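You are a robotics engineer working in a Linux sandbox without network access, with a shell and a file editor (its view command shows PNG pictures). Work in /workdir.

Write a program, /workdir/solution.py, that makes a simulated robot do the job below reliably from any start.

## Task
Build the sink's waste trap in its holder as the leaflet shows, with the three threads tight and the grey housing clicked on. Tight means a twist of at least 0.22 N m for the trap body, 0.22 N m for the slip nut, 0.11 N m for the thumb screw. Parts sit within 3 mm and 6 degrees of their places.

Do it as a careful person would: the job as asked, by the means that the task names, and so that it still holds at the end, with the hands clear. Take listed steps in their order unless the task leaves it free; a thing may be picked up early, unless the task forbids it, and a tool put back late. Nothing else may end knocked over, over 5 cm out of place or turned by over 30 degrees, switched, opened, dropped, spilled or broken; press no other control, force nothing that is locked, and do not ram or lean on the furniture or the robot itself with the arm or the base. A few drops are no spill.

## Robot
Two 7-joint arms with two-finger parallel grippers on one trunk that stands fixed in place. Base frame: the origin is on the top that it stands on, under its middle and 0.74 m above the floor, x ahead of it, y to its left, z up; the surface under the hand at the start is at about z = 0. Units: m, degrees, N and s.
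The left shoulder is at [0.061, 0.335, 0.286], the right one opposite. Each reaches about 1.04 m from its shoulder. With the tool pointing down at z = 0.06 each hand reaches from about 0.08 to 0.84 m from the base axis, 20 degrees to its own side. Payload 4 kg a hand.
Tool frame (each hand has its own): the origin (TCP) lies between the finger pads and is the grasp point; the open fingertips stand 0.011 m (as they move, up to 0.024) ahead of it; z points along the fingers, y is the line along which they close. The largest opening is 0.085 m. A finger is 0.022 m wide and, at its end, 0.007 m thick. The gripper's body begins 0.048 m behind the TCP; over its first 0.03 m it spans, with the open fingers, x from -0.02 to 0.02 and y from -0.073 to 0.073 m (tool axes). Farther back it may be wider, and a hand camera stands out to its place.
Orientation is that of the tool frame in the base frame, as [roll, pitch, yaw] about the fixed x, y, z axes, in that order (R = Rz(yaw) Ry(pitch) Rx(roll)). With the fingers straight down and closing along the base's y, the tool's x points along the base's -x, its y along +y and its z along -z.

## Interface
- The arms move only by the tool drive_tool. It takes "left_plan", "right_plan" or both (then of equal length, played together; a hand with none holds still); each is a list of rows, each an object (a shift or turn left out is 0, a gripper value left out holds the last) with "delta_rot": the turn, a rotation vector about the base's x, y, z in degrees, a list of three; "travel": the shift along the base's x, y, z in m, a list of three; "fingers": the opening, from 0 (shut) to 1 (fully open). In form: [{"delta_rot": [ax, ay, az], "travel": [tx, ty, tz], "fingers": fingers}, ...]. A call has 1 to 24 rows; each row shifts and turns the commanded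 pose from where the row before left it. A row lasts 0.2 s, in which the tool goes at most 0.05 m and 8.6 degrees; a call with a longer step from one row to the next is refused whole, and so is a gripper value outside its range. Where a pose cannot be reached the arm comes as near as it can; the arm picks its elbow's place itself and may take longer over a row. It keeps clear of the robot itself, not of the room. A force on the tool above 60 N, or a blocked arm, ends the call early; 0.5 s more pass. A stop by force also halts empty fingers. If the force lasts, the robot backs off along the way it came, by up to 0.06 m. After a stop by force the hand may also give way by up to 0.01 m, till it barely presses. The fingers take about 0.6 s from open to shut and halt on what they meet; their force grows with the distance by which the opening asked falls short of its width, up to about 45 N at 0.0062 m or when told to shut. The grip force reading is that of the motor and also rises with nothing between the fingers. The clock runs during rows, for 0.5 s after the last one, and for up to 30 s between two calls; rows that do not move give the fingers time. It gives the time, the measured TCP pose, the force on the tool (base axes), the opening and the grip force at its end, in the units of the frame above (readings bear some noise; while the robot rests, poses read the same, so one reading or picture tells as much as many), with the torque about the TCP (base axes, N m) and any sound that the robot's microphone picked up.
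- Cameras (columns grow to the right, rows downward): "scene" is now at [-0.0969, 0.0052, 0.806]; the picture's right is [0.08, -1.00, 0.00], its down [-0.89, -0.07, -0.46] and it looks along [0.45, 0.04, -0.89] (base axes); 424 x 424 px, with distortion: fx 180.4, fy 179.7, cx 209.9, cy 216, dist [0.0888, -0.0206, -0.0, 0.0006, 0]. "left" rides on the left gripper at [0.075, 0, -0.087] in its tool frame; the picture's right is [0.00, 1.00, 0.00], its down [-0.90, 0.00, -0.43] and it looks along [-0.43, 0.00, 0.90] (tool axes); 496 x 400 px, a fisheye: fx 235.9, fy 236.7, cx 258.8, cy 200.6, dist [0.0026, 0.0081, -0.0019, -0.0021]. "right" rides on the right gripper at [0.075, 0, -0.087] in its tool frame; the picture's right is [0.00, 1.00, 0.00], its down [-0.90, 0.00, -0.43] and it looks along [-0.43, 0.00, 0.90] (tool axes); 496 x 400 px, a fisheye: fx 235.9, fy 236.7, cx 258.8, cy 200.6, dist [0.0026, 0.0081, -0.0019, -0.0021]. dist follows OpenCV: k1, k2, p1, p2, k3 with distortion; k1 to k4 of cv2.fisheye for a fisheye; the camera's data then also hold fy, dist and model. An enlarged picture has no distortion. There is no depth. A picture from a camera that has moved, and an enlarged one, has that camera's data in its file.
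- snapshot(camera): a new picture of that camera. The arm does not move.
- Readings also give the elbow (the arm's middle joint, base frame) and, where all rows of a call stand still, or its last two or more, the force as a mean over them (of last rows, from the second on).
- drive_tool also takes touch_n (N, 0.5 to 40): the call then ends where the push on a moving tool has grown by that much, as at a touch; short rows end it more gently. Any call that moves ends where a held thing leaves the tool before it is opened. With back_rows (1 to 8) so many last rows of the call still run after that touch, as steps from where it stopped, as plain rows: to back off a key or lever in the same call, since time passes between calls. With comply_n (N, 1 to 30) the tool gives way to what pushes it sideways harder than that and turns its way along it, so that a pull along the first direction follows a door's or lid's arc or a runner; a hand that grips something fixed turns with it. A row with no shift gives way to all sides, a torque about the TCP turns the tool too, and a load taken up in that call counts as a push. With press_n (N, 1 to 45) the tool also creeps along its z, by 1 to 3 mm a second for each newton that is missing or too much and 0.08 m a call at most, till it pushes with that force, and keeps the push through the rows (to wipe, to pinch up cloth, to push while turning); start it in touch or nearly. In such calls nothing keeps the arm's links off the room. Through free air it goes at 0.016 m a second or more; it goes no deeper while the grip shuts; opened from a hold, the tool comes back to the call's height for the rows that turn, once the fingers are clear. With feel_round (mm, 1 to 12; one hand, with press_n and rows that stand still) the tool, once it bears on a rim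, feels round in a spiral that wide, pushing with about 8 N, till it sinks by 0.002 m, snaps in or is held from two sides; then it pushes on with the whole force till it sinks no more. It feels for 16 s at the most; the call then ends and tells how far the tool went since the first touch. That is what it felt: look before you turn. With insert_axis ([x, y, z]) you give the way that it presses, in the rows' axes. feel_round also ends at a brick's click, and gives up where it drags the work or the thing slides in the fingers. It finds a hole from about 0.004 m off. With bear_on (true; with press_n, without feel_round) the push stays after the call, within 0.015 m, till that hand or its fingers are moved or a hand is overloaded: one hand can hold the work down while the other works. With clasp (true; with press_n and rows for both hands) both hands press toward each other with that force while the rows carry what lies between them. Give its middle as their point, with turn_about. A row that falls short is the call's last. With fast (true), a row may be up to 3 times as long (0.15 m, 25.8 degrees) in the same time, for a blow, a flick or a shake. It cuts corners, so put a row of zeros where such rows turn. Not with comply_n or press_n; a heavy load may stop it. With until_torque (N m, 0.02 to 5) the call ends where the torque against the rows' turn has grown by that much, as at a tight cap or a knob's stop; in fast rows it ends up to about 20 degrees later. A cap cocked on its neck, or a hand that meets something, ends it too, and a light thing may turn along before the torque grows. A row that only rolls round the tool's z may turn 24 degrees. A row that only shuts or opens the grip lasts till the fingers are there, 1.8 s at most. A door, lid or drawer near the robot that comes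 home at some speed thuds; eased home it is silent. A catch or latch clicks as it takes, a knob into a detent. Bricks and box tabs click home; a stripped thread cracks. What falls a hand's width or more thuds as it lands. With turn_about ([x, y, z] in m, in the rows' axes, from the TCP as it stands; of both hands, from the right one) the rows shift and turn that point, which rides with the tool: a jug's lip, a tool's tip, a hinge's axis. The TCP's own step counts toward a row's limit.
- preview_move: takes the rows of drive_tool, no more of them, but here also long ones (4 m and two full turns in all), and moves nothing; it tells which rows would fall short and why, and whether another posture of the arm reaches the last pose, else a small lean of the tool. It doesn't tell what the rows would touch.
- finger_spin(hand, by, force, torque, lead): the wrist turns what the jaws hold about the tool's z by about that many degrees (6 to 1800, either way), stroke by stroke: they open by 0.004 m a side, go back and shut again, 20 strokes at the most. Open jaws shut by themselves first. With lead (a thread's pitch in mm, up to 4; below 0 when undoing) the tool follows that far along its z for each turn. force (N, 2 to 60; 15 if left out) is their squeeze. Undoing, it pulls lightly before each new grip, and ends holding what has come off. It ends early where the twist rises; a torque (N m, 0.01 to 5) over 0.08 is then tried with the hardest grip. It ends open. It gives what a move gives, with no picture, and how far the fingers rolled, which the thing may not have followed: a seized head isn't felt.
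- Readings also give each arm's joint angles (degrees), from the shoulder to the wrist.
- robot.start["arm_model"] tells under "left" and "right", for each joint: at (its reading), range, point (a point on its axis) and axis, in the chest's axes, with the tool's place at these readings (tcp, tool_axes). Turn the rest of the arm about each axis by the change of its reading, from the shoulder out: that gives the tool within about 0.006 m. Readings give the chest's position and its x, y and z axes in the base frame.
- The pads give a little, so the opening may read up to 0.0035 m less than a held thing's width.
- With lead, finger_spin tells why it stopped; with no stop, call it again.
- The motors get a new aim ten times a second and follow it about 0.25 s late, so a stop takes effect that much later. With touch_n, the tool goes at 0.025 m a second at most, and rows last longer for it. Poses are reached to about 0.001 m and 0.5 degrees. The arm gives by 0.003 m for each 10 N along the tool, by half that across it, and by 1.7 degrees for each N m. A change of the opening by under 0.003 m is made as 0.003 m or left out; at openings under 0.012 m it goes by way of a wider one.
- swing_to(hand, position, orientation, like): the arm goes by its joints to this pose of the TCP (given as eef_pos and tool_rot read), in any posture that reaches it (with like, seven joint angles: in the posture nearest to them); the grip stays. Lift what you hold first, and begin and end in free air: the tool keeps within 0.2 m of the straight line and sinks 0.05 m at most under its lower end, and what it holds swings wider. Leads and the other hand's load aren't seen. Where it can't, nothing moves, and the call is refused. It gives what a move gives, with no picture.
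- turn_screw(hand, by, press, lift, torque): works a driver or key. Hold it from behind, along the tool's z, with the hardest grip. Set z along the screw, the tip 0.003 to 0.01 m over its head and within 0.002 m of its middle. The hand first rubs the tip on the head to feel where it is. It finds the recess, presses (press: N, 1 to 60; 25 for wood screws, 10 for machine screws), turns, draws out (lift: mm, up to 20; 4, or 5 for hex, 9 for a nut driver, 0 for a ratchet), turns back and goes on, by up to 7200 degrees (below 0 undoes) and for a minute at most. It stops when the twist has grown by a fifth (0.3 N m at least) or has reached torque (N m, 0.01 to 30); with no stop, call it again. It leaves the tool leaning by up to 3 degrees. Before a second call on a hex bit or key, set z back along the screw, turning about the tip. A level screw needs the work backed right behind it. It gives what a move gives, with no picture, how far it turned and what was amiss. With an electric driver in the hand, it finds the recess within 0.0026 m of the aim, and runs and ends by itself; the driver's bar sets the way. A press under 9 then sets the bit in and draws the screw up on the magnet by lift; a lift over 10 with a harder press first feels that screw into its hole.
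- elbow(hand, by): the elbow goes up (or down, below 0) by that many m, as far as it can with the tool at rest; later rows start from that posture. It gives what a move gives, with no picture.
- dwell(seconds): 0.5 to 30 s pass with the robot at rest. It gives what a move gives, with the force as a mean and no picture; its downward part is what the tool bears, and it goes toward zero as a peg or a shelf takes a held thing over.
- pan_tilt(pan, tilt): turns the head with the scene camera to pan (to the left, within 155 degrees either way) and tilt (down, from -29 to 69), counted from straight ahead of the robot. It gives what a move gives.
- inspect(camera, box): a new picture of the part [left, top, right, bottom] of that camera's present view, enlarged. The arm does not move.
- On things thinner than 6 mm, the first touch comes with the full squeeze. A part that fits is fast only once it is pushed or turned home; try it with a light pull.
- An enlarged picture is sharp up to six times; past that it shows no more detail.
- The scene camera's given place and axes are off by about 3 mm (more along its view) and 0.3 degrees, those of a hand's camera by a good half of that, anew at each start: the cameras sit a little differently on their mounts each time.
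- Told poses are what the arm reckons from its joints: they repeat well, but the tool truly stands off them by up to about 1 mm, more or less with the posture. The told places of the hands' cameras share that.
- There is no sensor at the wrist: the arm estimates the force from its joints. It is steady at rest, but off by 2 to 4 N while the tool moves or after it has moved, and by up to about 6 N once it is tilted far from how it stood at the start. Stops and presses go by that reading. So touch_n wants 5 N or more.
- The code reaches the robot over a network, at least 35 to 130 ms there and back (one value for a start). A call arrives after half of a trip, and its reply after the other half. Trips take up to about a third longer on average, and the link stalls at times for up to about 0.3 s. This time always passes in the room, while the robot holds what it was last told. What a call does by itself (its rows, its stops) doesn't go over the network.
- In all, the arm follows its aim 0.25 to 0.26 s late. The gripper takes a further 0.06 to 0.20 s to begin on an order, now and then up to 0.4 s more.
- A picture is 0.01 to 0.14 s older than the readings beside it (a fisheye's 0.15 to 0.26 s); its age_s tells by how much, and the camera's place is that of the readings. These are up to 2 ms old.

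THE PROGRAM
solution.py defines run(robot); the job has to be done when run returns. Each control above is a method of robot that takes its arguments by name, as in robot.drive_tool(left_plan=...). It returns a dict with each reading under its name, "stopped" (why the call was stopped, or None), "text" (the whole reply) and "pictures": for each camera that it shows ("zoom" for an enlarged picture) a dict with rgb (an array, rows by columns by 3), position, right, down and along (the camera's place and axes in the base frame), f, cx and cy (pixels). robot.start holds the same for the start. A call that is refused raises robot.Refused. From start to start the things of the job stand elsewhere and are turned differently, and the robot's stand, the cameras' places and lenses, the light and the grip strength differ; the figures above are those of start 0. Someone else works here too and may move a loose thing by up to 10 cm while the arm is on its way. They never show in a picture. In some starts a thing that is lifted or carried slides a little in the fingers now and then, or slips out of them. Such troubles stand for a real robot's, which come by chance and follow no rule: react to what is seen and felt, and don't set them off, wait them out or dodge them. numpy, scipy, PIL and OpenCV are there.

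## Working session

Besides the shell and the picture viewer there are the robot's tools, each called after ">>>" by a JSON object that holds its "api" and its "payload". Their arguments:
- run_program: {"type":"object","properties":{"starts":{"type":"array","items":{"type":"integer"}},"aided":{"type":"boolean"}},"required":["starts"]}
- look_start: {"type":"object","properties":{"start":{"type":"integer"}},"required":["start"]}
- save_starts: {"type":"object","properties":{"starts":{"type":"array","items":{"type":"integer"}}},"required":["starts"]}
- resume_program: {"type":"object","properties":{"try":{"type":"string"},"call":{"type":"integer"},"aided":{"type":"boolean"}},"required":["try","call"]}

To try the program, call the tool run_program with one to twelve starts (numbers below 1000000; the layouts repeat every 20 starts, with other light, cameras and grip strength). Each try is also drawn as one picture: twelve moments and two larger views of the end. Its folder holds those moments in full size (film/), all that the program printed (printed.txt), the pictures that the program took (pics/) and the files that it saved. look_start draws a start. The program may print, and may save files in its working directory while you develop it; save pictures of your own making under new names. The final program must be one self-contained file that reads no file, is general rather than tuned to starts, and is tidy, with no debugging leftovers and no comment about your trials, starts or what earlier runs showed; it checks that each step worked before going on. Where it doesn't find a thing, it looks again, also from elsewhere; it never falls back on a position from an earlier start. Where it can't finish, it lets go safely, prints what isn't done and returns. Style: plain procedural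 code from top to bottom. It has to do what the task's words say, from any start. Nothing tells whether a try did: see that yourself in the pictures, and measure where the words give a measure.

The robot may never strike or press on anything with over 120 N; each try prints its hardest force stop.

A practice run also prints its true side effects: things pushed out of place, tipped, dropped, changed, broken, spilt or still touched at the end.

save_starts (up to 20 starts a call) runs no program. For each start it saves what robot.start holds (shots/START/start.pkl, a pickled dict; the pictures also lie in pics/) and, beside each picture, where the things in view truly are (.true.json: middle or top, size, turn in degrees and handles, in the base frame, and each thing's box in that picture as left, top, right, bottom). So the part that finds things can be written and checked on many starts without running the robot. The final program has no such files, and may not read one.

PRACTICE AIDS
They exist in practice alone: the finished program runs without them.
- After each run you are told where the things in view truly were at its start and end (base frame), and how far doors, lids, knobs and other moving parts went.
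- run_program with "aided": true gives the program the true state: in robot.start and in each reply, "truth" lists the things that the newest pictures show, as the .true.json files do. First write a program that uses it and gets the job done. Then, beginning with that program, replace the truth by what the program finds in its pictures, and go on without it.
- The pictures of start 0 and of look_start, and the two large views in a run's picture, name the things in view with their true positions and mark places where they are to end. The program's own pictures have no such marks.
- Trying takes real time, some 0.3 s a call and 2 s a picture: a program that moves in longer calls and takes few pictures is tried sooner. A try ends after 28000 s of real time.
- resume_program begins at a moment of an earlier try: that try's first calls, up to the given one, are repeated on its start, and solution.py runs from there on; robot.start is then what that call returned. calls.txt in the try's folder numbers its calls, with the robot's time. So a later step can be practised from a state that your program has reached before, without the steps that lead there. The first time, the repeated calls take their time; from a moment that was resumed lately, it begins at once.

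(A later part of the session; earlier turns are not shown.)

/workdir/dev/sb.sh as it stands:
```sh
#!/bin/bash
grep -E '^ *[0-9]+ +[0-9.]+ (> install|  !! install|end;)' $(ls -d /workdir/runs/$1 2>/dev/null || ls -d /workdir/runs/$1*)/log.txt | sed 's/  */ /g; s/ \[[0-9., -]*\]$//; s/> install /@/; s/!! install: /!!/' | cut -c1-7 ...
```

>>> {"api": "run_program", "payload": {"starts": [201,203,205,207,209,211,213,215,217,219,222,228], "aided": true}}

```text
start 201: the program ran to its end; ended at 1418 s after 539 calls; force stops 0; side effects: trap bowl is still touched; picture: runs/071_start201/film.png
truly, at the start (base frame, m): trap cup middle [0.44, 0.189, 0.031], turned -163.0 degrees; cup seal middle [0.302, 0.316, 0.011], turned -83.0 degrees; dip tube middle [0.235, 0.001, 0.03], turned 36.0 degrees; inlet pipe middle [0.26, 0.226, 0.048], turned -1.0 degrees; pipe washer middle [0.387, 0.326, 0.012], turned -83.0 degrees; waste gasket middle [0.471, 0.335, 0.011], turned -83.0 degrees; waste strainer middle [0.154, 0.18, 0.006], turned -53.0 degrees; trap body middle [0.419, 0.047, 0.025], turned 127.0 degrees; slip nut middle [0.248, 0.593, 0.012], turned -29.0 degrees; waste housing middle [0.165, 0.34, 0.023], turned -47.0 degrees; thumb screw middle [0.316, 0.044, 0.01], turned 48.0 degrees; screw block middle [0.288, 0.465, 0.011], turned -90.0 degrees; trap leaflet middle [0.62, 0.177, 0.133], turned -91.0 degrees; soap grate middle [0.378, -0.155, 0.007], turned -86.0 degrees; black pump head middle [0.265, -0.16, 0.009], turned -90.0 degrees; seal rest middle [0.387, 0.326, 0.005], turned -83.0 degrees
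truly, at the end (base frame, m): trap cup middle [0.348, 0.151, 0.043], turned -150.0 degrees; cup seal middle [0.348, 0.15, 0.059], turned -84.0 degrees; dip tube middle [0.348, 0.151, 0.067], turned 36.0 degrees; inlet pipe middle [0.347, 0.151, 0.145], turned -1.0 degrees; pipe washer middle [0.348, 0.151, 0.146], turned -91.0 degrees; waste gasket middle [0.347, 0.151, 0.219], turned -88.0 degrees; waste strainer middle [0.347, 0.151, 0.218], turned -54.0 degrees; trap body middle [0.348, 0.134, 0.102], turned -90.0 degrees; slip nut middle [0.348, 0.151, 0.141], turned -46.0 degrees; waste housing middle [0.347, 0.151, 0.198], turned -47.0 degrees; thumb screw middle [0.347, 0.151, 0.22], turned -103.0 degrees; seal rest middle [0.386, 0.325, 0.005], turned -83.0 degrees; trap leaflet middle [0.62, 0.177, 0.133], turned -91.0 degrees; screw block middle [0.287, 0.465, 0.011], turned -90.0 degrees; soap grate middle [0.378, -0.155, 0.007], turned -86.0 degrees; black pump head middle [0.265, -0.16, 0.009], turned -90.0 degrees
 in settle
    stopped = move(hand, aim, step, rest=3)
  File "solution.py", line 283, in move
    stopped = drive(hand, rows[k:k + 24], **options)['stopped']
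              ~~~~~^^^^^^^^^^^^^^^^^^^^^^^^^^^^^^^^^
  File "solution.py", line 271, in drive
    return act('drive_tool', **{hand + '_plan': rows}, **options)
  File "solution.py", line 2530, in act
    if L['n'] > 1250 or time.time() - L.setdefault('t0', time.time()) > 1100: raise RuntimeError('too long')
                                                                              ^^^^^^^^^^^^^^^^^^^^^^^^^^^^^^
RuntimeError: too long

start 203: the program ran to its end; ended at 1384 s after 531 calls; force stops 0; side effects: trap bowl is still touched; trap strainer is still touched; picture: runs/071_start203/film.png
truly, at the start (base frame, m): trap cup middle [0.237, -0.078, 0.031], turned 62.0 degrees; cup seal middle [0.225, 0.107, 0.011], turned -90.0 degrees; dip tube middle [0.222, -0.235, 0.03], turned -8.0 degrees; inlet pipe middle [0.119, 0.221, 0.048], turned -156.0 degrees; pipe washer middle [0.31, 0.107, 0.012], turned -90.0 degrees; waste gasket middle [0.395, 0.108, 0.011], turned -90.0 degrees; waste strainer middle [0.195, 0.321, 0.006], turned -61.0 degrees; trap body middle [0.349, -0.217, 0.025], turned -106.0 degrees; slip nut middle [0.597, 0.273, 0.012], turned -34.0 degrees; waste housing middle [0.404, 0.262, 0.023], turned -142.0 degrees; thumb screw middle [0.386, 0.023, 0.01], turned -122.0 degrees; trap leaflet middle [0.595, 0.004, 0.133], turned -90.0 degrees; soap grate middle [0.378, -0.355, 0.007], turned -86.0 degrees; screw block middle [0.288, 0.265, 0.011], turned -90.0 degrees; seal rest middle [0.31, 0.107, 0.005], turned -90.0 degrees; black pump head middle [0.265, -0.36, 0.009], turned -90.0 degrees
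truly, at the end (base frame, m): trap cup middle [0.348, -0.05, 0.043], turned 29.0 degrees; cup seal middle [0.348, -0.05, 0.059], turned -89.0 degrees; dip tube middle [0.347, -0.05, 0.067], turned -5.0 degrees; inlet pipe middle [0.347, -0.049, 0.145], turned -156.0 degrees; pipe washer middle [0.347, -0.05, 0.146], turned -88.0 degrees; waste gasket middle [0.347, -0.049, 0.219], turned -86.0 degrees; waste strainer middle [0.348, -0.05, 0.219], turned -61.0 degrees; trap body middle [0.348, -0.067, 0.102], turned -88.0 degrees; slip nut middle [0.348, -0.05, 0.141], turned -55.0 degrees; waste housing middle [0.347, -0.05, 0.198], turned -142.0 degrees; thumb screw middle [0.347, -0.05, 0.22], turned -92.0 degrees; seal rest middle [0.31, 0.108, 0.005], turned -89.0 degrees; trap leaflet middle [0.595, 0.004, 0.133], turned -90.0 degrees; screw block middle [0.288, 0.265, 0.011], turned -90.0 degrees; soap grate middle [0.378, -0.355, 0.007], turned -86.0 degrees; black pump head middle [0.265, -0.36, 0.009], turned -90.0 degrees
 in settle
    stopped = move(hand, aim, step, rest=3)
  File "solution.py", line 283, in move
    stopped = drive(hand, rows[k:k + 24], **options)['stopped']
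              ~~~~~^^^^^^^^^^^^^^^^^^^^^^^^^^^^^^^^^
  File "solution.py", line 271, in drive
    return act('drive_tool', **{hand + '_plan': rows}, **options)
  File "solution.py", line 2530, in act
    if L['n'] > 1250 or time.time() - L.setdefault('t0', time.time()) > 1100: raise RuntimeError('too long')
                                                                              ^^^^^^^^^^^^^^^^^^^^^^^^^^^^^^
RuntimeError: too long

start 205: the program ran to its end; ended at 1477 s after 615 calls; force stops 0; side effects: trap bowl is still touched; picture: runs/071_start205/film.png
truly, at the start (base frame, m): trap cup middle [0.19, -0.104, 0.031], turned -75.0 degrees; cup seal middle [0.181, 0.244, 0.011], turned -93.0 degrees; dip tube middle [0.045, 0.107, 0.03], turned -121.0 degrees; inlet pipe middle [0.051, 0.453, 0.048], turned 153.0 degrees; pipe washer middle [0.266, 0.239, 0.012], turned -93.0 degrees; waste gasket middle [0.351, 0.235, 0.011], turned -93.0 degrees; waste strainer middle [0.124, 0.037, 0.006], turned -92.0 degrees; trap body middle [0.333, -0.029, 0.025], turned 112.0 degrees; slip nut middle [0.132, 0.133, 0.012], turned 113.0 degrees; waste housing middle [0.21, 0.319, 0.023], turned 89.0 degrees; thumb screw middle [0.091, 0.248, 0.01], turned 132.0 degrees; trap leaflet middle [0.511, 0.108, 0.133], turned -88.0 degrees; soap grate middle [0.278, -0.205, 0.007], turned -86.0 degrees; seal rest middle [0.266, 0.239, 0.005], turned -93.0 degrees; screw block middle [0.188, 0.415, 0.011], turned -90.0 degrees; short flask middle [0.338, -0.285, 0.04], turned -90.0 degrees
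truly, at the end (base frame, m): trap cup middle [0.248, 0.1, 0.043], turned -32.0 degrees; cup seal middle [0.249, 0.1, 0.059], turned -93.0 degrees; inlet pipe middle [0.249, 0.099, 0.145], turned 171.0 degrees; pipe washer middle [0.248, 0.1, 0.146], turned -104.0 degrees; waste gasket middle [0.249, 0.099, 0.219], turned -95.0 degrees; waste strainer middle [0.249, 0.099, 0.219], turned -92.0 degrees; trap body middle [0.249, 0.083, 0.102], turned -86.0 degrees; slip nut middle [0.248, 0.1, 0.141], turned 94.0 degrees; waste housing middle [0.249, 0.099, 0.198], turned 90.0 degrees; thumb screw middle [0.249, 0.099, 0.222], turned -58.0 degrees; seal rest middle [0.266, 0.239, 0.005], turned -93.0 degrees; trap leaflet middle [0.511, 0.108, 0.133], turned -88.0 degrees; soap grate middle [0.278, -0.205, 0.007], turned -86.0 degrees; black pump head middle [0.164, -0.21, 0.009], turned -90.0 degrees; screw block middle [0.188, 0.415, 0.011], turned -90.0 degrees; short flask middle [0.338, -0.285, 0.04], turned -90.0 degrees
Setback: the arm was stopped: stopped (left hand): the held thing left the tool; the commanded pose is now the measured one.
 in settle
    stopped = move(hand, aim, step, rest=3)
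  File "solution.py", line 283, in move
    stopped = drive(hand, rows[k:k + 24], **options)['stopped']
              ~~~~~^^^^^^^^^^^^^^^^^^^^^^^^^^^^^^^^^
  File "solution.py", line 271, in drive
    return act('drive_tool', **{hand + '_plan': rows}, **options)
  File "solution.py", line 2530, in act
    if L['n'] > 1250 or time.time() - L.setdefault('t0', time.time()) > 1100: raise RuntimeError('too long')
                                                                              ^^^^^^^^^^^^^^^^^^^^^^^^^^^^^^
RuntimeError: too long

start 207: the program ran to its end; ended at 1441 s after 553 calls; force stops 0; side effects: trap bowl is still touched; picture: runs/071_start207/film.png
truly, at the start (base frame, m): trap cup middle [0.244, 0.009, 0.031], turned 47.0 degrees; cup seal middle [0.29, 0.271, 0.011], turned -101.0 degrees; dip tube middle [0.475, 0.157, 0.03], turned 108.0 degrees; inlet pipe middle [0.229, 0.097, 0.048], turned 114.0 degrees; pipe washer middle [0.373, 0.254, 0.012], turned -101.0 degrees; waste gasket middle [0.457, 0.237, 0.011], turned -101.0 degrees; waste strainer middle [0.158, 0.426, 0.006], turned 103.0 degrees; trap body middle [0.415, -0.035, 0.025], turned 66.0 degrees; slip nut middle [0.383, 0.392, 0.012], turned -174.0 degrees; waste housing middle [0.178, 0.294, 0.023], turned 179.0 degrees; thumb screw middle [0.2, 0.152, 0.01], turned 7.0 degrees; soap grate middle [0.378, -0.155, 0.007], turned -86.0 degrees; black pump head middle [0.265, -0.16, 0.009], turned -90.0 degrees; screw block middle [0.288, 0.465, 0.011], turned -90.0 degrees; seal rest middle [0.373, 0.254, 0.005], turned -101.0 degrees; short flask middle [0.438, -0.235, 0.04], turned -90.0 degrees
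truly, at the end (base frame, m): trap cup middle [0.348, 0.15, 0.043], turned 28.0 degrees; cup seal middle [0.347, 0.151, 0.059], turned -107.0 degrees; dip tube middle [0.349, 0.15, 0.067], turned 101.0 degrees; inlet pipe middle [0.348, 0.151, 0.145], turned 113.0 degrees; pipe washer middle [0.348, 0.15, 0.146], turned -93.0 degrees; waste gasket middle [0.347, 0.151, 0.219], turned -100.0 degrees; waste strainer middle [0.348, 0.151, 0.219], turned 103.0 degrees; trap body middle [0.347, 0.134, 0.102], turned -93.0 degrees; slip nut middle [0.348, 0.15, 0.141], turned 168.0 degrees; waste housing middle [0.348, 0.151, 0.198], turned 179.0 degrees; thumb screw middle [0.348, 0.15, 0.22], turned -123.0 degrees; seal rest middle [0.375, 0.253, 0.005], turned -101.0 degrees; trap leaflet middle [0.622, 0.21, 0.133], turned -90.0 degrees; screw block middle [0.288, 0.466, 0.011], turned -90.0 degrees; soap grate middle [0.378, -0.155, 0.007], turned -86.0 degrees; black pump head middle [0.265, -0.16, 0.009], turned -90.0 degrees
 in settle
    stopped = move(hand, aim, step, rest=3)
  File "solution.py", line 283, in move
    stopped = drive(hand, rows[k:k + 24], **options)['stopped']
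              ~~~~~^^^^^^^^^^^^^^^^^^^^^^^^^^^^^^^^^
  File "solution.py", line 271, in drive
    return act('drive_tool', **{hand + '_plan': rows}, **options)
  File "solution.py", line 2530, in act
    if L['n'] > 1250 or time.time() - L.setdefault('t0', time.time()) > 1100: raise RuntimeError('too long')
                                                                              ^^^^^^^^^^^^^^^^^^^^^^^^^^^^^^
RuntimeError: too long

start 209: the program ran to its end; ended at 1486 s after 595 calls; force stops 0; side effects: trap bowl is still touched; picture: runs/071_start209/film.png
truly, at the start (base frame, m): trap cup middle [0.366, -0.213, 0.031], turned 77.0 degrees; cup seal middle [0.217, 0.101, 0.011], turned -83.0 degrees; dip tube middle [0.459, -0.24, 0.03], turned 144.0 degrees; inlet pipe middle [0.283, 0.358, 0.048], turned 35.0 degrees; pipe washer middle [0.301, 0.111, 0.012], turned -83.0 degrees; waste gasket middle [0.385, 0.122, 0.011], turned -83.0 degrees; waste strainer middle [0.219, -0.075, 0.006], turned -167.0 degrees; trap body middle [0.425, -0.063, 0.028], turned -147.0 degrees; slip nut middle [0.382, 0.278, 0.012], turned 44.0 degrees; waste housing middle [0.141, 0.256, 0.023], turned -70.0 degrees; thumb screw middle [0.256, 0.027, 0.01], turned 102.0 degrees; short flask middle [0.438, -0.435, 0.04], turned -90.0 degrees; soap grate middle [0.378, -0.355, 0.007], turned -86.0 degrees; trap leaflet middle [0.619, 0.024, 0.133], turned -90.0 degrees; black pump head middle [0.265, -0.36, 0.009], turned -90.0 degrees; seal rest middle [0.301, 0.111, 0.005], turned -83.0 degrees
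truly, at the end (base frame, m): trap cup middle [0.348, -0.05, 0.043], turned 148.0 degrees; cup seal middle [0.348, -0.05, 0.059], turned -77.0 degrees; dip tube middle [0.348, -0.05, 0.067], turned 143.0 degrees; inlet pipe middle [0.348, -0.051, 0.145], turned 36.0 degrees; pipe washer middle [0.348, -0.05, 0.146], turned -90.0 degrees; waste gasket middle [0.347, -0.051, 0.219], turned -88.0 degrees; waste strainer middle [0.347, -0.051, 0.219], turned -166.0 degrees; trap body middle [0.348, -0.067, 0.102], turned -92.0 degrees; slip nut middle [0.348, -0.05, 0.141], turned 18.0 degrees; waste housing middle [0.348, -0.051, 0.198], turned -70.0 degrees; thumb screw middle [0.348, -0.051, 0.222], turned -14.0 degrees; seal rest middle [0.3, 0.112, 0.005], turned -83.0 degrees; trap leaflet middle [0.619, 0.024, 0.133], turned -90.0 degrees; screw block middle [0.288, 0.266, 0.011], turned -90.0 degrees; soap grate middle [0.378, -0.355, 0.007], turned -86.0 degrees; black pump head middle [0.265, -0.36, 0.009], turned -90.0 degrees
Setback: the cup is not where it was seen.
 in settle
    stopped = move(hand, aim, step, rest=3)
  File "solution.py", line 283, in move
    stopped = drive(hand, rows[k:k + 24], **options)['stopped']
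              ~~~~~^^^^^^^^^^^^^^^^^^^^^^^^^^^^^^^^^
  File "solution.py", line 271, in drive
    return act('drive_tool', **{hand + '_plan': rows}, **options)
  File "solution.py", line 2530, in act
    if L['n'] > 1250 or time.time() - L.setdefault('t0', time.time()) > 1100: raise RuntimeError('too long')
                                                                              ^^^^^^^^^^^^^^^^^^^^^^^^^^^^^^
RuntimeError: too long

start 211: the program ran to its end; ended at 1456 s after 572 calls; force stops 0; side effects: trap bowl is still touched; picture: runs/071_start211/film.png
truly, at the start (base frame, m): trap cup middle [0.347, -0.194, 0.031], turned -60.0 degrees; cup seal middle [0.268, 0.083, 0.011], turned -75.0 degrees; dip tube middle [0.118, 0.0, 0.03], turned 35.0 degrees; inlet pipe middle [0.254, 0.009, 0.048], turned 143.0 degrees; pipe washer middle [0.35, 0.105, 0.012], turned -75.0 degrees; waste gasket middle [0.432, 0.127, 0.011], turned -75.0 degrees; waste strainer middle [0.166, 0.191, 0.006], turned 87.0 degrees; trap body middle [0.448, -0.052, 0.025], turned -156.0 degrees; slip nut middle [0.329, 0.196, 0.012], turned -78.0 degrees; waste housing middle [0.473, 0.352, 0.023], turned 33.0 degrees; thumb screw middle [0.212, 0.267, 0.01], turned -73.0 degrees; screw block middle [0.288, 0.265, 0.011], turned -90.0 degrees; trap leaflet middle [0.624, 0.019, 0.133], turned -90.0 degrees; seal rest middle [0.35, 0.105, 0.005], turned -75.0 degrees
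truly, at the end (base frame, m): trap cup middle [0.348, -0.05, 0.043], turned -92.0 degrees; cup seal middle [0.348, -0.05, 0.059], turned -79.0 degrees; dip tube middle [0.348, -0.049, 0.067], turned 31.0 degrees; inlet pipe middle [0.347, -0.051, 0.145], turned 147.0 degrees; pipe washer middle [0.347, -0.05, 0.146], turned -77.0 degrees; waste gasket middle [0.347, -0.051, 0.219], turned -72.0 degrees; waste strainer middle [0.347, -0.051, 0.219], turned 86.0 degrees; trap body middle [0.346, -0.067, 0.102], turned -95.0 degrees; slip nut middle [0.348, -0.05, 0.141], turned -98.0 degrees; waste housing middle [0.347, -0.051, 0.198], turned 32.0 degrees; thumb screw middle [0.347, -0.05, 0.22], turned -169.0 degrees; seal rest middle [0.35, 0.103, 0.005], turned -74.0 degrees; trap leaflet middle [0.624, 0.019, 0.133], turned -90.0 degrees; screw block middle [0.288, 0.265, 0.011], turned -90.0 degrees; soap grate middle [0.378, -0.355, 0.007], turned -86.0 degrees; black pump head middle [0.265, -0.36, 0.009], turned -90.0 degrees
 in settle
    stopped = move(hand, aim, step, rest=3)
  File "solution.py", line 283, in move
    stopped = drive(hand, rows[k:k + 24], **options)['stopped']
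              ~~~~~^^^^^^^^^^^^^^^^^^^^^^^^^^^^^^^^^
  File "solution.py", line 271, in drive
    return act('drive_tool', **{hand + '_plan': rows}, **options)
  File "solution.py", line 2530, in act
    if L['n'] > 1250 or time.time() - L.setdefault('t0', time.time()) > 1100: raise RuntimeError('too long')
                                                                              ^^^^^^^^^^^^^^^^^^^^^^^^^^^^^^
RuntimeError: too long

start 213: the program ran to its end; ended at 1451 s after 567 calls; force stops 0; side effects: trap bowl is still touched; picture: runs/071_start213/film.png
truly, at the start (base frame, m): trap cup middle [0.255, -0.2, 0.031], turned -12.0 degrees; cup seal middle [0.273, 0.098, 0.011], turned -83.0 degrees; dip tube middle [0.342, -0.261, 0.03], turned 4.0 degrees; inlet pipe middle [0.466, 0.256, 0.048], turned 33.0 degrees; pipe washer middle [0.358, 0.108, 0.012], turned -83.0 degrees; waste gasket middle [0.442, 0.118, 0.011], turned -83.0 degrees; waste strainer middle [0.185, 0.021, 0.006], turned 0.0 degrees; trap body middle [0.482, -0.011, 0.025], turned -84.0 degrees; slip nut middle [0.177, 0.323, 0.012], turned 40.0 degrees; waste housing middle [0.383, 0.271, 0.023], turned -66.0 degrees; thumb screw middle [0.275, 0.009, 0.01], turned -38.0 degrees; trap leaflet middle [0.622, 0.01, 0.133], turned -90.0 degrees; seal rest middle [0.358, 0.108, 0.005], turned -83.0 degrees; soap grate middle [0.378, -0.355, 0.007], turned -86.0 degrees; screw block middle [0.288, 0.265, 0.011], turned -90.0 degrees; short flask middle [0.438, -0.435, 0.04], turned -90.0 degrees
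truly, at the end (base frame, m): trap cup middle [0.347, -0.05, 0.043], turned 30.0 degrees; cup seal middle [0.347, -0.05, 0.059], turned -87.0 degrees; inlet pipe middle [0.347, -0.05, 0.145], turned 33.0 degrees; pipe washer middle [0.347, -0.05, 0.146], turned -65.0 degrees; waste gasket middle [0.347, -0.05, 0.219], turned -85.0 degrees; waste strainer middle [0.346, -0.05, 0.219], turned -3.0 degrees; trap body middle [0.347, -0.067, 0.102], turned -93.0 degrees; slip nut middle [0.347, -0.05, 0.141], turned 43.0 degrees; waste housing middle [0.347, -0.05, 0.198], turned -67.0 degrees; thumb screw middle [0.347, -0.05, 0.22], turned -149.0 degrees; seal rest middle [0.355, 0.106, 0.005], turned -83.0 degrees; trap leaflet middle [0.622, 0.01, 0.133], turned -90.0 degrees; screw block middle [0.288, 0.264, 0.011], turned -90.0 degrees; soap grate middle [0.378, -0.355, 0.007], turned -86.0 degrees; black pump head middle [0.264, -0.36, 0.009], turned -90.0 degrees; short flask middle [0.438, -0.435, 0.04], turned -90.0 degrees
Setback: the fingers did not get hold of the nut.
 in settle
    stopped = move(hand, aim, step, rest=3)
  File "solution.py", line 283, in move
    stopped = drive(hand, rows[k:k + 24], **options)['stopped']
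              ~~~~~^^^^^^^^^^^^^^^^^^^^^^^^^^^^^^^^^
  File "solution.py", line 271, in drive
    return act('drive_tool', **{hand + '_plan': rows}, **options)
  File "solution.py", line 2530, in act
    if L['n'] > 1250 or time.time() - L.setdefault('t0', time.time()) > 1100: raise RuntimeError('too long')
                                                                              ^^^^^^^^^^^^^^^^^^^^^^^^^^^^^^
RuntimeError: too long

start 215: the program ran to its end; ended at 1389 s after 564 calls; force stops 0; side effects: trap bowl is still touched; picture: runs/071_start215/film.png
truly, at the start (base frame, m): trap cup middle [0.176, 0.105, 0.031], turned -19.0 degrees; cup seal middle [0.301, 0.094, 0.011], turned -76.0 degrees; dip tube middle [0.418, -0.135, 0.03], turned -159.0 degrees; inlet pipe middle [0.471, 0.226, 0.048], turned -109.0 degrees; pipe washer middle [0.383, 0.114, 0.012], turned -76.0 degrees; waste gasket middle [0.466, 0.134, 0.011], turned -76.0 degrees; waste strainer middle [0.243, -0.01, 0.006], turned -3.0 degrees; trap body middle [0.26, -0.204, 0.025], turned 31.0 degrees; slip nut middle [0.09, 0.091, 0.012], turned -84.0 degrees; waste housing middle [0.456, 0.375, 0.023], turned 78.0 degrees; thumb screw middle [0.442, 0.037, 0.01], turned -132.0 degrees; seal rest middle [0.383, 0.114, 0.005], turned -76.0 degrees; screw block middle [0.288, 0.265, 0.011], turned -90.0 degrees; trap leaflet middle [0.623, 0.008, 0.133], turned -91.0 degrees; soap grate middle [0.378, -0.355, 0.007], turned -86.0 degrees; short flask middle [0.438, -0.435, 0.04], turned -90.0 degrees
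truly, at the end (base frame, m): trap cup middle [0.348, -0.05, 0.043], turned -31.0 degrees; cup seal middle [0.348, -0.049, 0.059], turned -73.0 degrees; dip tube middle [0.349, -0.05, 0.067], turned -157.0 degrees; inlet pipe middle [0.348, -0.049, 0.145], turned -108.0 degrees; pipe washer middle [0.348, -0.05, 0.146], turned -82.0 degrees; waste gasket middle [0.348, -0.049, 0.219], turned -74.0 degrees; waste strainer middle [0.348, -0.049, 0.219], turned -3.0 degrees; trap body middle [0.348, -0.066, 0.102], turned -90.0 degrees; slip nut middle [0.348, -0.05, 0.141], turned -105.0 degrees; waste housing middle [0.348, -0.049, 0.198], turned 79.0 degrees; thumb screw middle [0.348, -0.049, 0.22], turned -97.0 degrees; seal rest middle [0.383, 0.114, 0.005], turned -76.0 degrees; trap leaflet middle [0.623, 0.008, 0.133], turned -91.0 degrees; screw block middle [0.288, 0.265, 0.011], turned -90.0 degrees; soap grate middle [0.378, -0.355, 0.007], turned -86.0 degrees; black pump head middle [0.265, -0.36, 0.009], turned -90.0 degrees
 in settle
    stopped = move(hand, aim, step, rest=3)
  File "solution.py", line 283, in move
    stopped = drive(hand, rows[k:k + 24], **options)['stopped']
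              ~~~~~^^^^^^^^^^^^^^^^^^^^^^^^^^^^^^^^^
  File "solution.py", line 271, in drive
    return act('drive_tool', **{hand + '_plan': rows}, **options)
  File "solution.py", line 2530, in act
    if L['n'] > 1250 or time.time() - L.setdefault('t0', time.time()) > 1100: raise RuntimeError('too long')
                                                                              ^^^^^^^^^^^^^^^^^^^^^^^^^^^^^^
RuntimeError: too long

start 217: the program ran to its end; ended at 1384 s after 529 calls; force stops 0; side effects: trap bowl is still touched; picture: runs/071_start217/film.png
truly, at the start (base frame, m): trap cup middle [0.232, -0.178, 0.031], turned 161.0 degrees; cup seal middle [0.278, -0.015, 0.011], turned -90.0 degrees; dip tube middle [0.454, -0.158, 0.03], turned 89.0 degrees; inlet pipe middle [0.469, -0.101, 0.048], turned 180.0 degrees; pipe washer middle [0.363, -0.015, 0.012], turned -90.0 degrees; waste gasket middle [0.448, -0.015, 0.011], turned -90.0 degrees; waste strainer middle [0.142, 0.013, 0.006], turned -177.0 degrees; trap body middle [0.454, -0.333, 0.025], turned 32.0 degrees; slip nut middle [0.407, 0.066, 0.012], turned 98.0 degrees; waste housing middle [0.457, 0.212, 0.023], turned -11.0 degrees; thumb screw middle [0.364, 0.165, 0.01], turned -166.0 degrees; trap leaflet middle [0.622, -0.09, 0.133], turned -90.0 degrees; soap grate middle [0.378, -0.455, 0.007], turned -86.0 degrees; seal rest middle [0.363, -0.015, 0.005], turned -90.0 degrees; short flask middle [0.438, -0.535, 0.04], turned -90.0 degrees; screw block middle [0.288, 0.165, 0.011], turned -90.0 degrees
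truly, at the end (base frame, m): trap cup middle [0.348, -0.15, 0.043], turned -151.0 degrees; cup seal middle [0.348, -0.15, 0.059], turned -87.0 degrees; dip tube middle [0.348, -0.15, 0.067], turned 88.0 degrees; inlet pipe middle [0.347, -0.149, 0.145], turned 177.0 degrees; pipe washer middle [0.347, -0.15, 0.146], turned -93.0 degrees; waste gasket middle [0.347, -0.149, 0.219], turned -87.0 degrees; waste strainer middle [0.347, -0.149, 0.218], turned -178.0 degrees; trap body middle [0.348, -0.167, 0.102], turned -90.0 degrees; slip nut middle [0.348, -0.15, 0.141], turned 73.0 degrees; waste housing middle [0.347, -0.149, 0.198], turned -11.0 degrees; thumb screw middle [0.347, -0.149, 0.22], turned -167.0 degrees; seal rest middle [0.363, -0.015, 0.005], turned -90.0 degrees; trap leaflet middle [0.622, -0.09, 0.133], turned -90.0 degrees; soap grate middle [0.378, -0.455, 0.007], turned -86.0 degrees; black pump head middle [0.265, -0.46, 0.009], turned -90.0 degrees; screw block middle [0.288, 0.165, 0.011], turned -90.0 degrees
 in settle
    stopped = move(hand, aim, step, rest=3)
  File "solution.py", line 283, in move
    stopped = drive(hand, rows[k:k + 24], **options)['stopped']
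              ~~~~~^^^^^^^^^^^^^^^^^^^^^^^^^^^^^^^^^
  File "solution.py", line 271, in drive
    return act('drive_tool', **{hand + '_plan': rows}, **options)
  File "solution.py", line 2530, in act
    if L['n'] > 1250 or time.time() - L.setdefault('t0', time.time()) > 1100: raise RuntimeError('too long')
                                                                              ^^^^^^^^^^^^^^^^^^^^^^^^^^^^^^
RuntimeError: too long

start 219: the program ran to its end; ended at 1403 s after 539 calls; force stops 0; side effects: trap bowl is still touched; picture: runs/071_start219/film.png
truly, at the start (base frame, m): trap cup middle [0.26, -0.251, 0.031], turned 107.0 degrees; cup seal middle [0.214, 0.002, 0.011], turned -94.0 degrees; dip tube middle [0.251, -0.12, 0.03], turned -18.0 degrees; inlet pipe middle [0.433, -0.128, 0.048], turned 99.0 degrees; pipe washer middle [0.299, -0.004, 0.012], turned -94.0 degrees; waste gasket middle [0.384, -0.01, 0.011], turned -94.0 degrees; waste strainer middle [0.484, 0.219, 0.006], turned -21.0 degrees; trap body middle [0.339, -0.37, 0.025], turned -170.0 degrees; slip nut middle [0.158, 0.098, 0.012], turned -170.0 degrees; waste housing middle [0.305, 0.094, 0.023], turned 167.0 degrees; thumb screw middle [0.453, 0.086, 0.01], turned -7.0 degrees; trap leaflet middle [0.622, -0.09, 0.133], turned -90.0 degrees; screw block middle [0.288, 0.165, 0.011], turned -90.0 degrees; seal rest middle [0.299, -0.004, 0.005], turned -94.0 degrees; soap grate middle [0.378, -0.455, 0.007], turned -86.0 degrees; black pump head middle [0.264, -0.46, 0.009], turned -90.0 degrees
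truly, at the end (base frame, m): trap cup middle [0.348, -0.15, 0.043], turned 149.0 degrees; cup seal middle [0.347, -0.15, 0.059], turned -93.0 degrees; dip tube middle [0.347, -0.15, 0.067], turned -17.0 degrees; inlet pipe middle [0.347, -0.15, 0.145], turned 99.0 degrees; pipe washer middle [0.348, -0.15, 0.146], turned -89.0 degrees; waste gasket middle [0.347, -0.15, 0.219], turned -96.0 degrees; waste strainer middle [0.347, -0.151, 0.218], turned -16.0 degrees; trap body middle [0.348, -0.167, 0.102], turned -89.0 degrees; slip nut middle [0.347, -0.15, 0.141], turned 168.0 degrees; waste housing middle [0.347, -0.15, 0.198], turned 167.0 degrees; thumb screw middle [0.347, -0.15, 0.22], turned -34.0 degrees; seal rest middle [0.303, -0.003, 0.005], turned -95.0 degrees; trap leaflet middle [0.622, -0.09, 0.133], turned -90.0 degrees; soap grate middle [0.378, -0.455, 0.007], turned -86.0 degrees; black pump head middle [0.264, -0.46, 0.009], turned -90.0 degrees; screw block middle [0.288, 0.166, 0.011], turned -90.0 degrees
Setback: the screw could not be turned: it turns too hard, or the strokes slip, at about 0.18 N m.
    ~~~~~~~~~~~^^^^^^^^^^^^^
  File "solution.py", line 308, in set_fingers
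    drive(hand, [{'fingers': float(np.clip(width / 0.085, 0, 1))}])
    ~~~~~^^^^^^^^^^^^^^^^^^^^^^^^^^^^^^^^^^^^^^^^^^^^^^^^^^^^^^^^^^
  File "solution.py", line 271, in drive
    return act('drive_tool', **{hand + '_plan': rows}, **options)
  File "solution.py", line 2530, in act
    if L['n'] > 1250 or time.time() - L.setdefault('t0', time.time()) > 1100: raise RuntimeError('too long')
                                                                              ^^^^^^^^^^^^^^^^^^^^^^^^^^^^^^
RuntimeError: too long

start 222: the program ran to its end; ended at 1444 s after 553 calls; force stops 0; side effects: trap bowl is still touched; picture: runs/071_start222/film.png
truly, at the start (base frame, m): trap cup middle [0.188, -0.227, 0.031], turned -132.0 degrees; cup seal middle [0.19, 0.081, 0.011], turned -87.0 degrees; dip tube middle [0.232, -0.087, 0.03], turned 144.0 degrees; inlet pipe middle [0.294, 0.009, 0.048], turned 30.0 degrees; pipe washer middle [0.275, 0.085, 0.012], turned -87.0 degrees; waste gasket middle [0.36, 0.089, 0.011], turned -87.0 degrees; waste strainer middle [0.447, 0.244, 0.006], turned 4.0 degrees; trap body middle [0.34, -0.188, 0.025], turned 154.0 degrees; slip nut middle [0.454, -0.047, 0.012], turned 138.0 degrees; waste housing middle [0.106, 0.205, 0.023], turned -27.0 degrees; thumb screw middle [0.348, 0.325, 0.01], turned 74.0 degrees; trap leaflet middle [0.622, 0.01, 0.133], turned -90.0 degrees; soap grate middle [0.378, -0.355, 0.007], turned -86.0 degrees; screw block middle [0.288, 0.265, 0.011], turned -90.0 degrees; seal rest middle [0.275, 0.085, 0.005], turned -87.0 degrees; black pump head middle [0.265, -0.36, 0.009], turned -90.0 degrees
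truly, at the end (base frame, m): trap cup middle [0.348, -0.05, 0.043], turned -32.0 degrees; cup seal middle [0.349, -0.049, 0.059], turned -86.0 degrees; dip tube middle [0.349, -0.049, 0.067], turned 142.0 degrees; inlet pipe middle [0.348, -0.05, 0.145], turned 29.0 degrees; pipe washer middle [0.348, -0.049, 0.146], turned -75.0 degrees; waste gasket middle [0.348, -0.05, 0.219], turned -86.0 degrees; waste strainer middle [0.348, -0.05, 0.219], turned 6.0 degrees; trap body middle [0.348, -0.066, 0.102], turned -91.0 degrees; slip nut middle [0.348, -0.05, 0.141], turned 119.0 degrees; waste housing middle [0.348, -0.05, 0.198], turned -23.0 degrees; thumb screw middle [0.348, -0.05, 0.22], turned -31.0 degrees; seal rest middle [0.273, 0.086, 0.005], turned -87.0 degrees; trap leaflet middle [0.622, 0.01, 0.133], turned -90.0 degrees; screw block middle [0.288, 0.265, 0.011], turned -90.0 degrees; soap grate middle [0.378, -0.355, 0.007], turned -86.0 degrees; black pump head middle [0.265, -0.36, 0.009], turned -90.0 degrees
 in settle
    stopped = move(hand, aim, step, rest=3)
  File "solution.py", line 283, in move
    stopped = drive(hand, rows[k:k + 24], **options)['stopped']
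              ~~~~~^^^^^^^^^^^^^^^^^^^^^^^^^^^^^^^^^
  File "solution.py", line 271, in drive
    return act('drive_tool', **{hand + '_plan': rows}, **options)
  File "solution.py", line 2530, in act
    if L['n'] > 1250 or time.time() - L.setdefault('t0', time.time()) > 1100: raise RuntimeError('too long')
                                                                              ^^^^^^^^^^^^^^^^^^^^^^^^^^^^^^
RuntimeError: too long

start 228: the program ran to its end; ended at 1499 s after 632 calls; force stops 0; side effects: trap bowl is still touched; picture: runs/071_start228/film.png
truly, at the start (base frame, m): trap cup middle [0.388, -0.333, 0.031], turned -18.0 degrees; cup seal middle [0.26, -0.022, 0.011], turned -96.0 degrees; dip tube middle [0.182, 0.019, 0.03], turned 5.0 degrees; inlet pipe middle [0.41, -0.108, 0.048], turned -109.0 degrees; pipe washer middle [0.345, -0.031, 0.012], turned -96.0 degrees; waste gasket middle [0.429, -0.04, 0.011], turned -96.0 degrees; waste strainer middle [0.196, 0.253, 0.006], turned 95.0 degrees; trap body middle [0.439, -0.218, 0.025], turned -76.0 degrees; slip nut middle [0.357, 0.056, 0.012], turned -80.0 degrees; waste housing middle [0.388, 0.219, 0.023], turned -114.0 degrees; thumb screw middle [0.072, 0.068, 0.01], turned 0.0 degrees; trap leaflet middle [0.617, -0.127, 0.133], turned -90.0 degrees; screw block middle [0.288, 0.165, 0.011], turned -90.0 degrees; seal rest middle [0.345, -0.031, 0.005], turned -96.0 degrees; soap grate middle [0.378, -0.455, 0.007], turned -86.0 degrees; short flask middle [0.438, -0.535, 0.04], turned -90.0 degrees
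truly, at the end (base frame, m): trap cup middle [0.348, -0.15, 0.043], turned 28.0 degrees; cup seal middle [0.348, -0.15, 0.059], turned -99.0 degrees; dip tube middle [0.349, -0.15, 0.067], turned 3.0 degrees; inlet pipe middle [0.349, -0.15, 0.145], turned -109.0 degrees; pipe washer middle [0.348, -0.149, 0.146], turned -93.0 degrees; waste gasket middle [0.349, -0.149, 0.219], turned -97.0 degrees; waste strainer middle [0.349, -0.149, 0.219], turned 94.0 degrees; trap body middle [0.347, -0.167, 0.102], turned -94.0 degrees; slip nut middle [0.348, -0.15, 0.141], turned -106.0 degrees; waste housing middle [0.348, -0.149, 0.198], turned -115.0 degrees; thumb screw middle [0.348, -0.149, 0.222], turned 169.0 degrees; seal rest middle [0.346, -0.033, 0.005], turned -95.0 degrees; trap leaflet middle [0.617, -0.127, 0.133], turned -90.0 degrees; soap grate middle [0.378, -0.455, 0.007], turned -86.0 degrees; black pump head middle [0.265, -0.46, 0.009], turned -90.0 degrees; screw block middle [0.288, 0.165, 0.011], turned -90.0 degrees
 in settle
    stopped = move(hand, aim, step, rest=3)
  File "solution.py", line 283, in move
    stopped = drive(hand, rows[k:k + 24], **options)['stopped']
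              ~~~~~^^^^^^^^^^^^^^^^^^^^^^^^^^^^^^^^^
  File "solution.py", line 271, in drive
    return act('drive_tool', **{hand + '_plan': rows}, **options)
  File "solution.py", line 2530, in act
    if L['n'] > 1250 or time.time() - L.setdefault('t0', time.time()) > 1100: raise RuntimeError('too long')
                                                                              ^^^^^^^^^^^^^^^^^^^^^^^^^^^^^^
RuntimeError: too long
```

```bash
cd /workdir/dev; for d in ../runs/071_*; do echo "$(basename $d): $(./sb.sh $(basename $d) | sed 's/[0-9]*@[a-z]*;//g')"; done
```

```text
071_start201: 539 end; real 1117 cpu 113;
071_start203: 531 end; real 1117 cpu 116;
071_start205: 305 !!the arm was stopped: stopped (left hand): the held thing;614 end; real 1129 cpu 144;
071_start207: 553 end; real 1133 cpu 114;
071_start209: 58 !!the cup is not where it was seen;595 end; real 1112 cpu 151;
071_start211: 572 end; real 1144 cpu 125;
071_start213: 304 !!the fingers did not get hold of the nut;567 end; real 1127 cpu 125;
071_start215: 563 end; real 1122 cpu 119;
071_start217: 529 end; real 1132 cpu 112;
071_start219: 537 !!the screw could not be turned: it turns too hard, or the;539 end; real 1101 cpu 112;
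071_start222: 553 end; real 1109 cpu 115;
071_start228: 631 end; real 1101 cpu 140;
```

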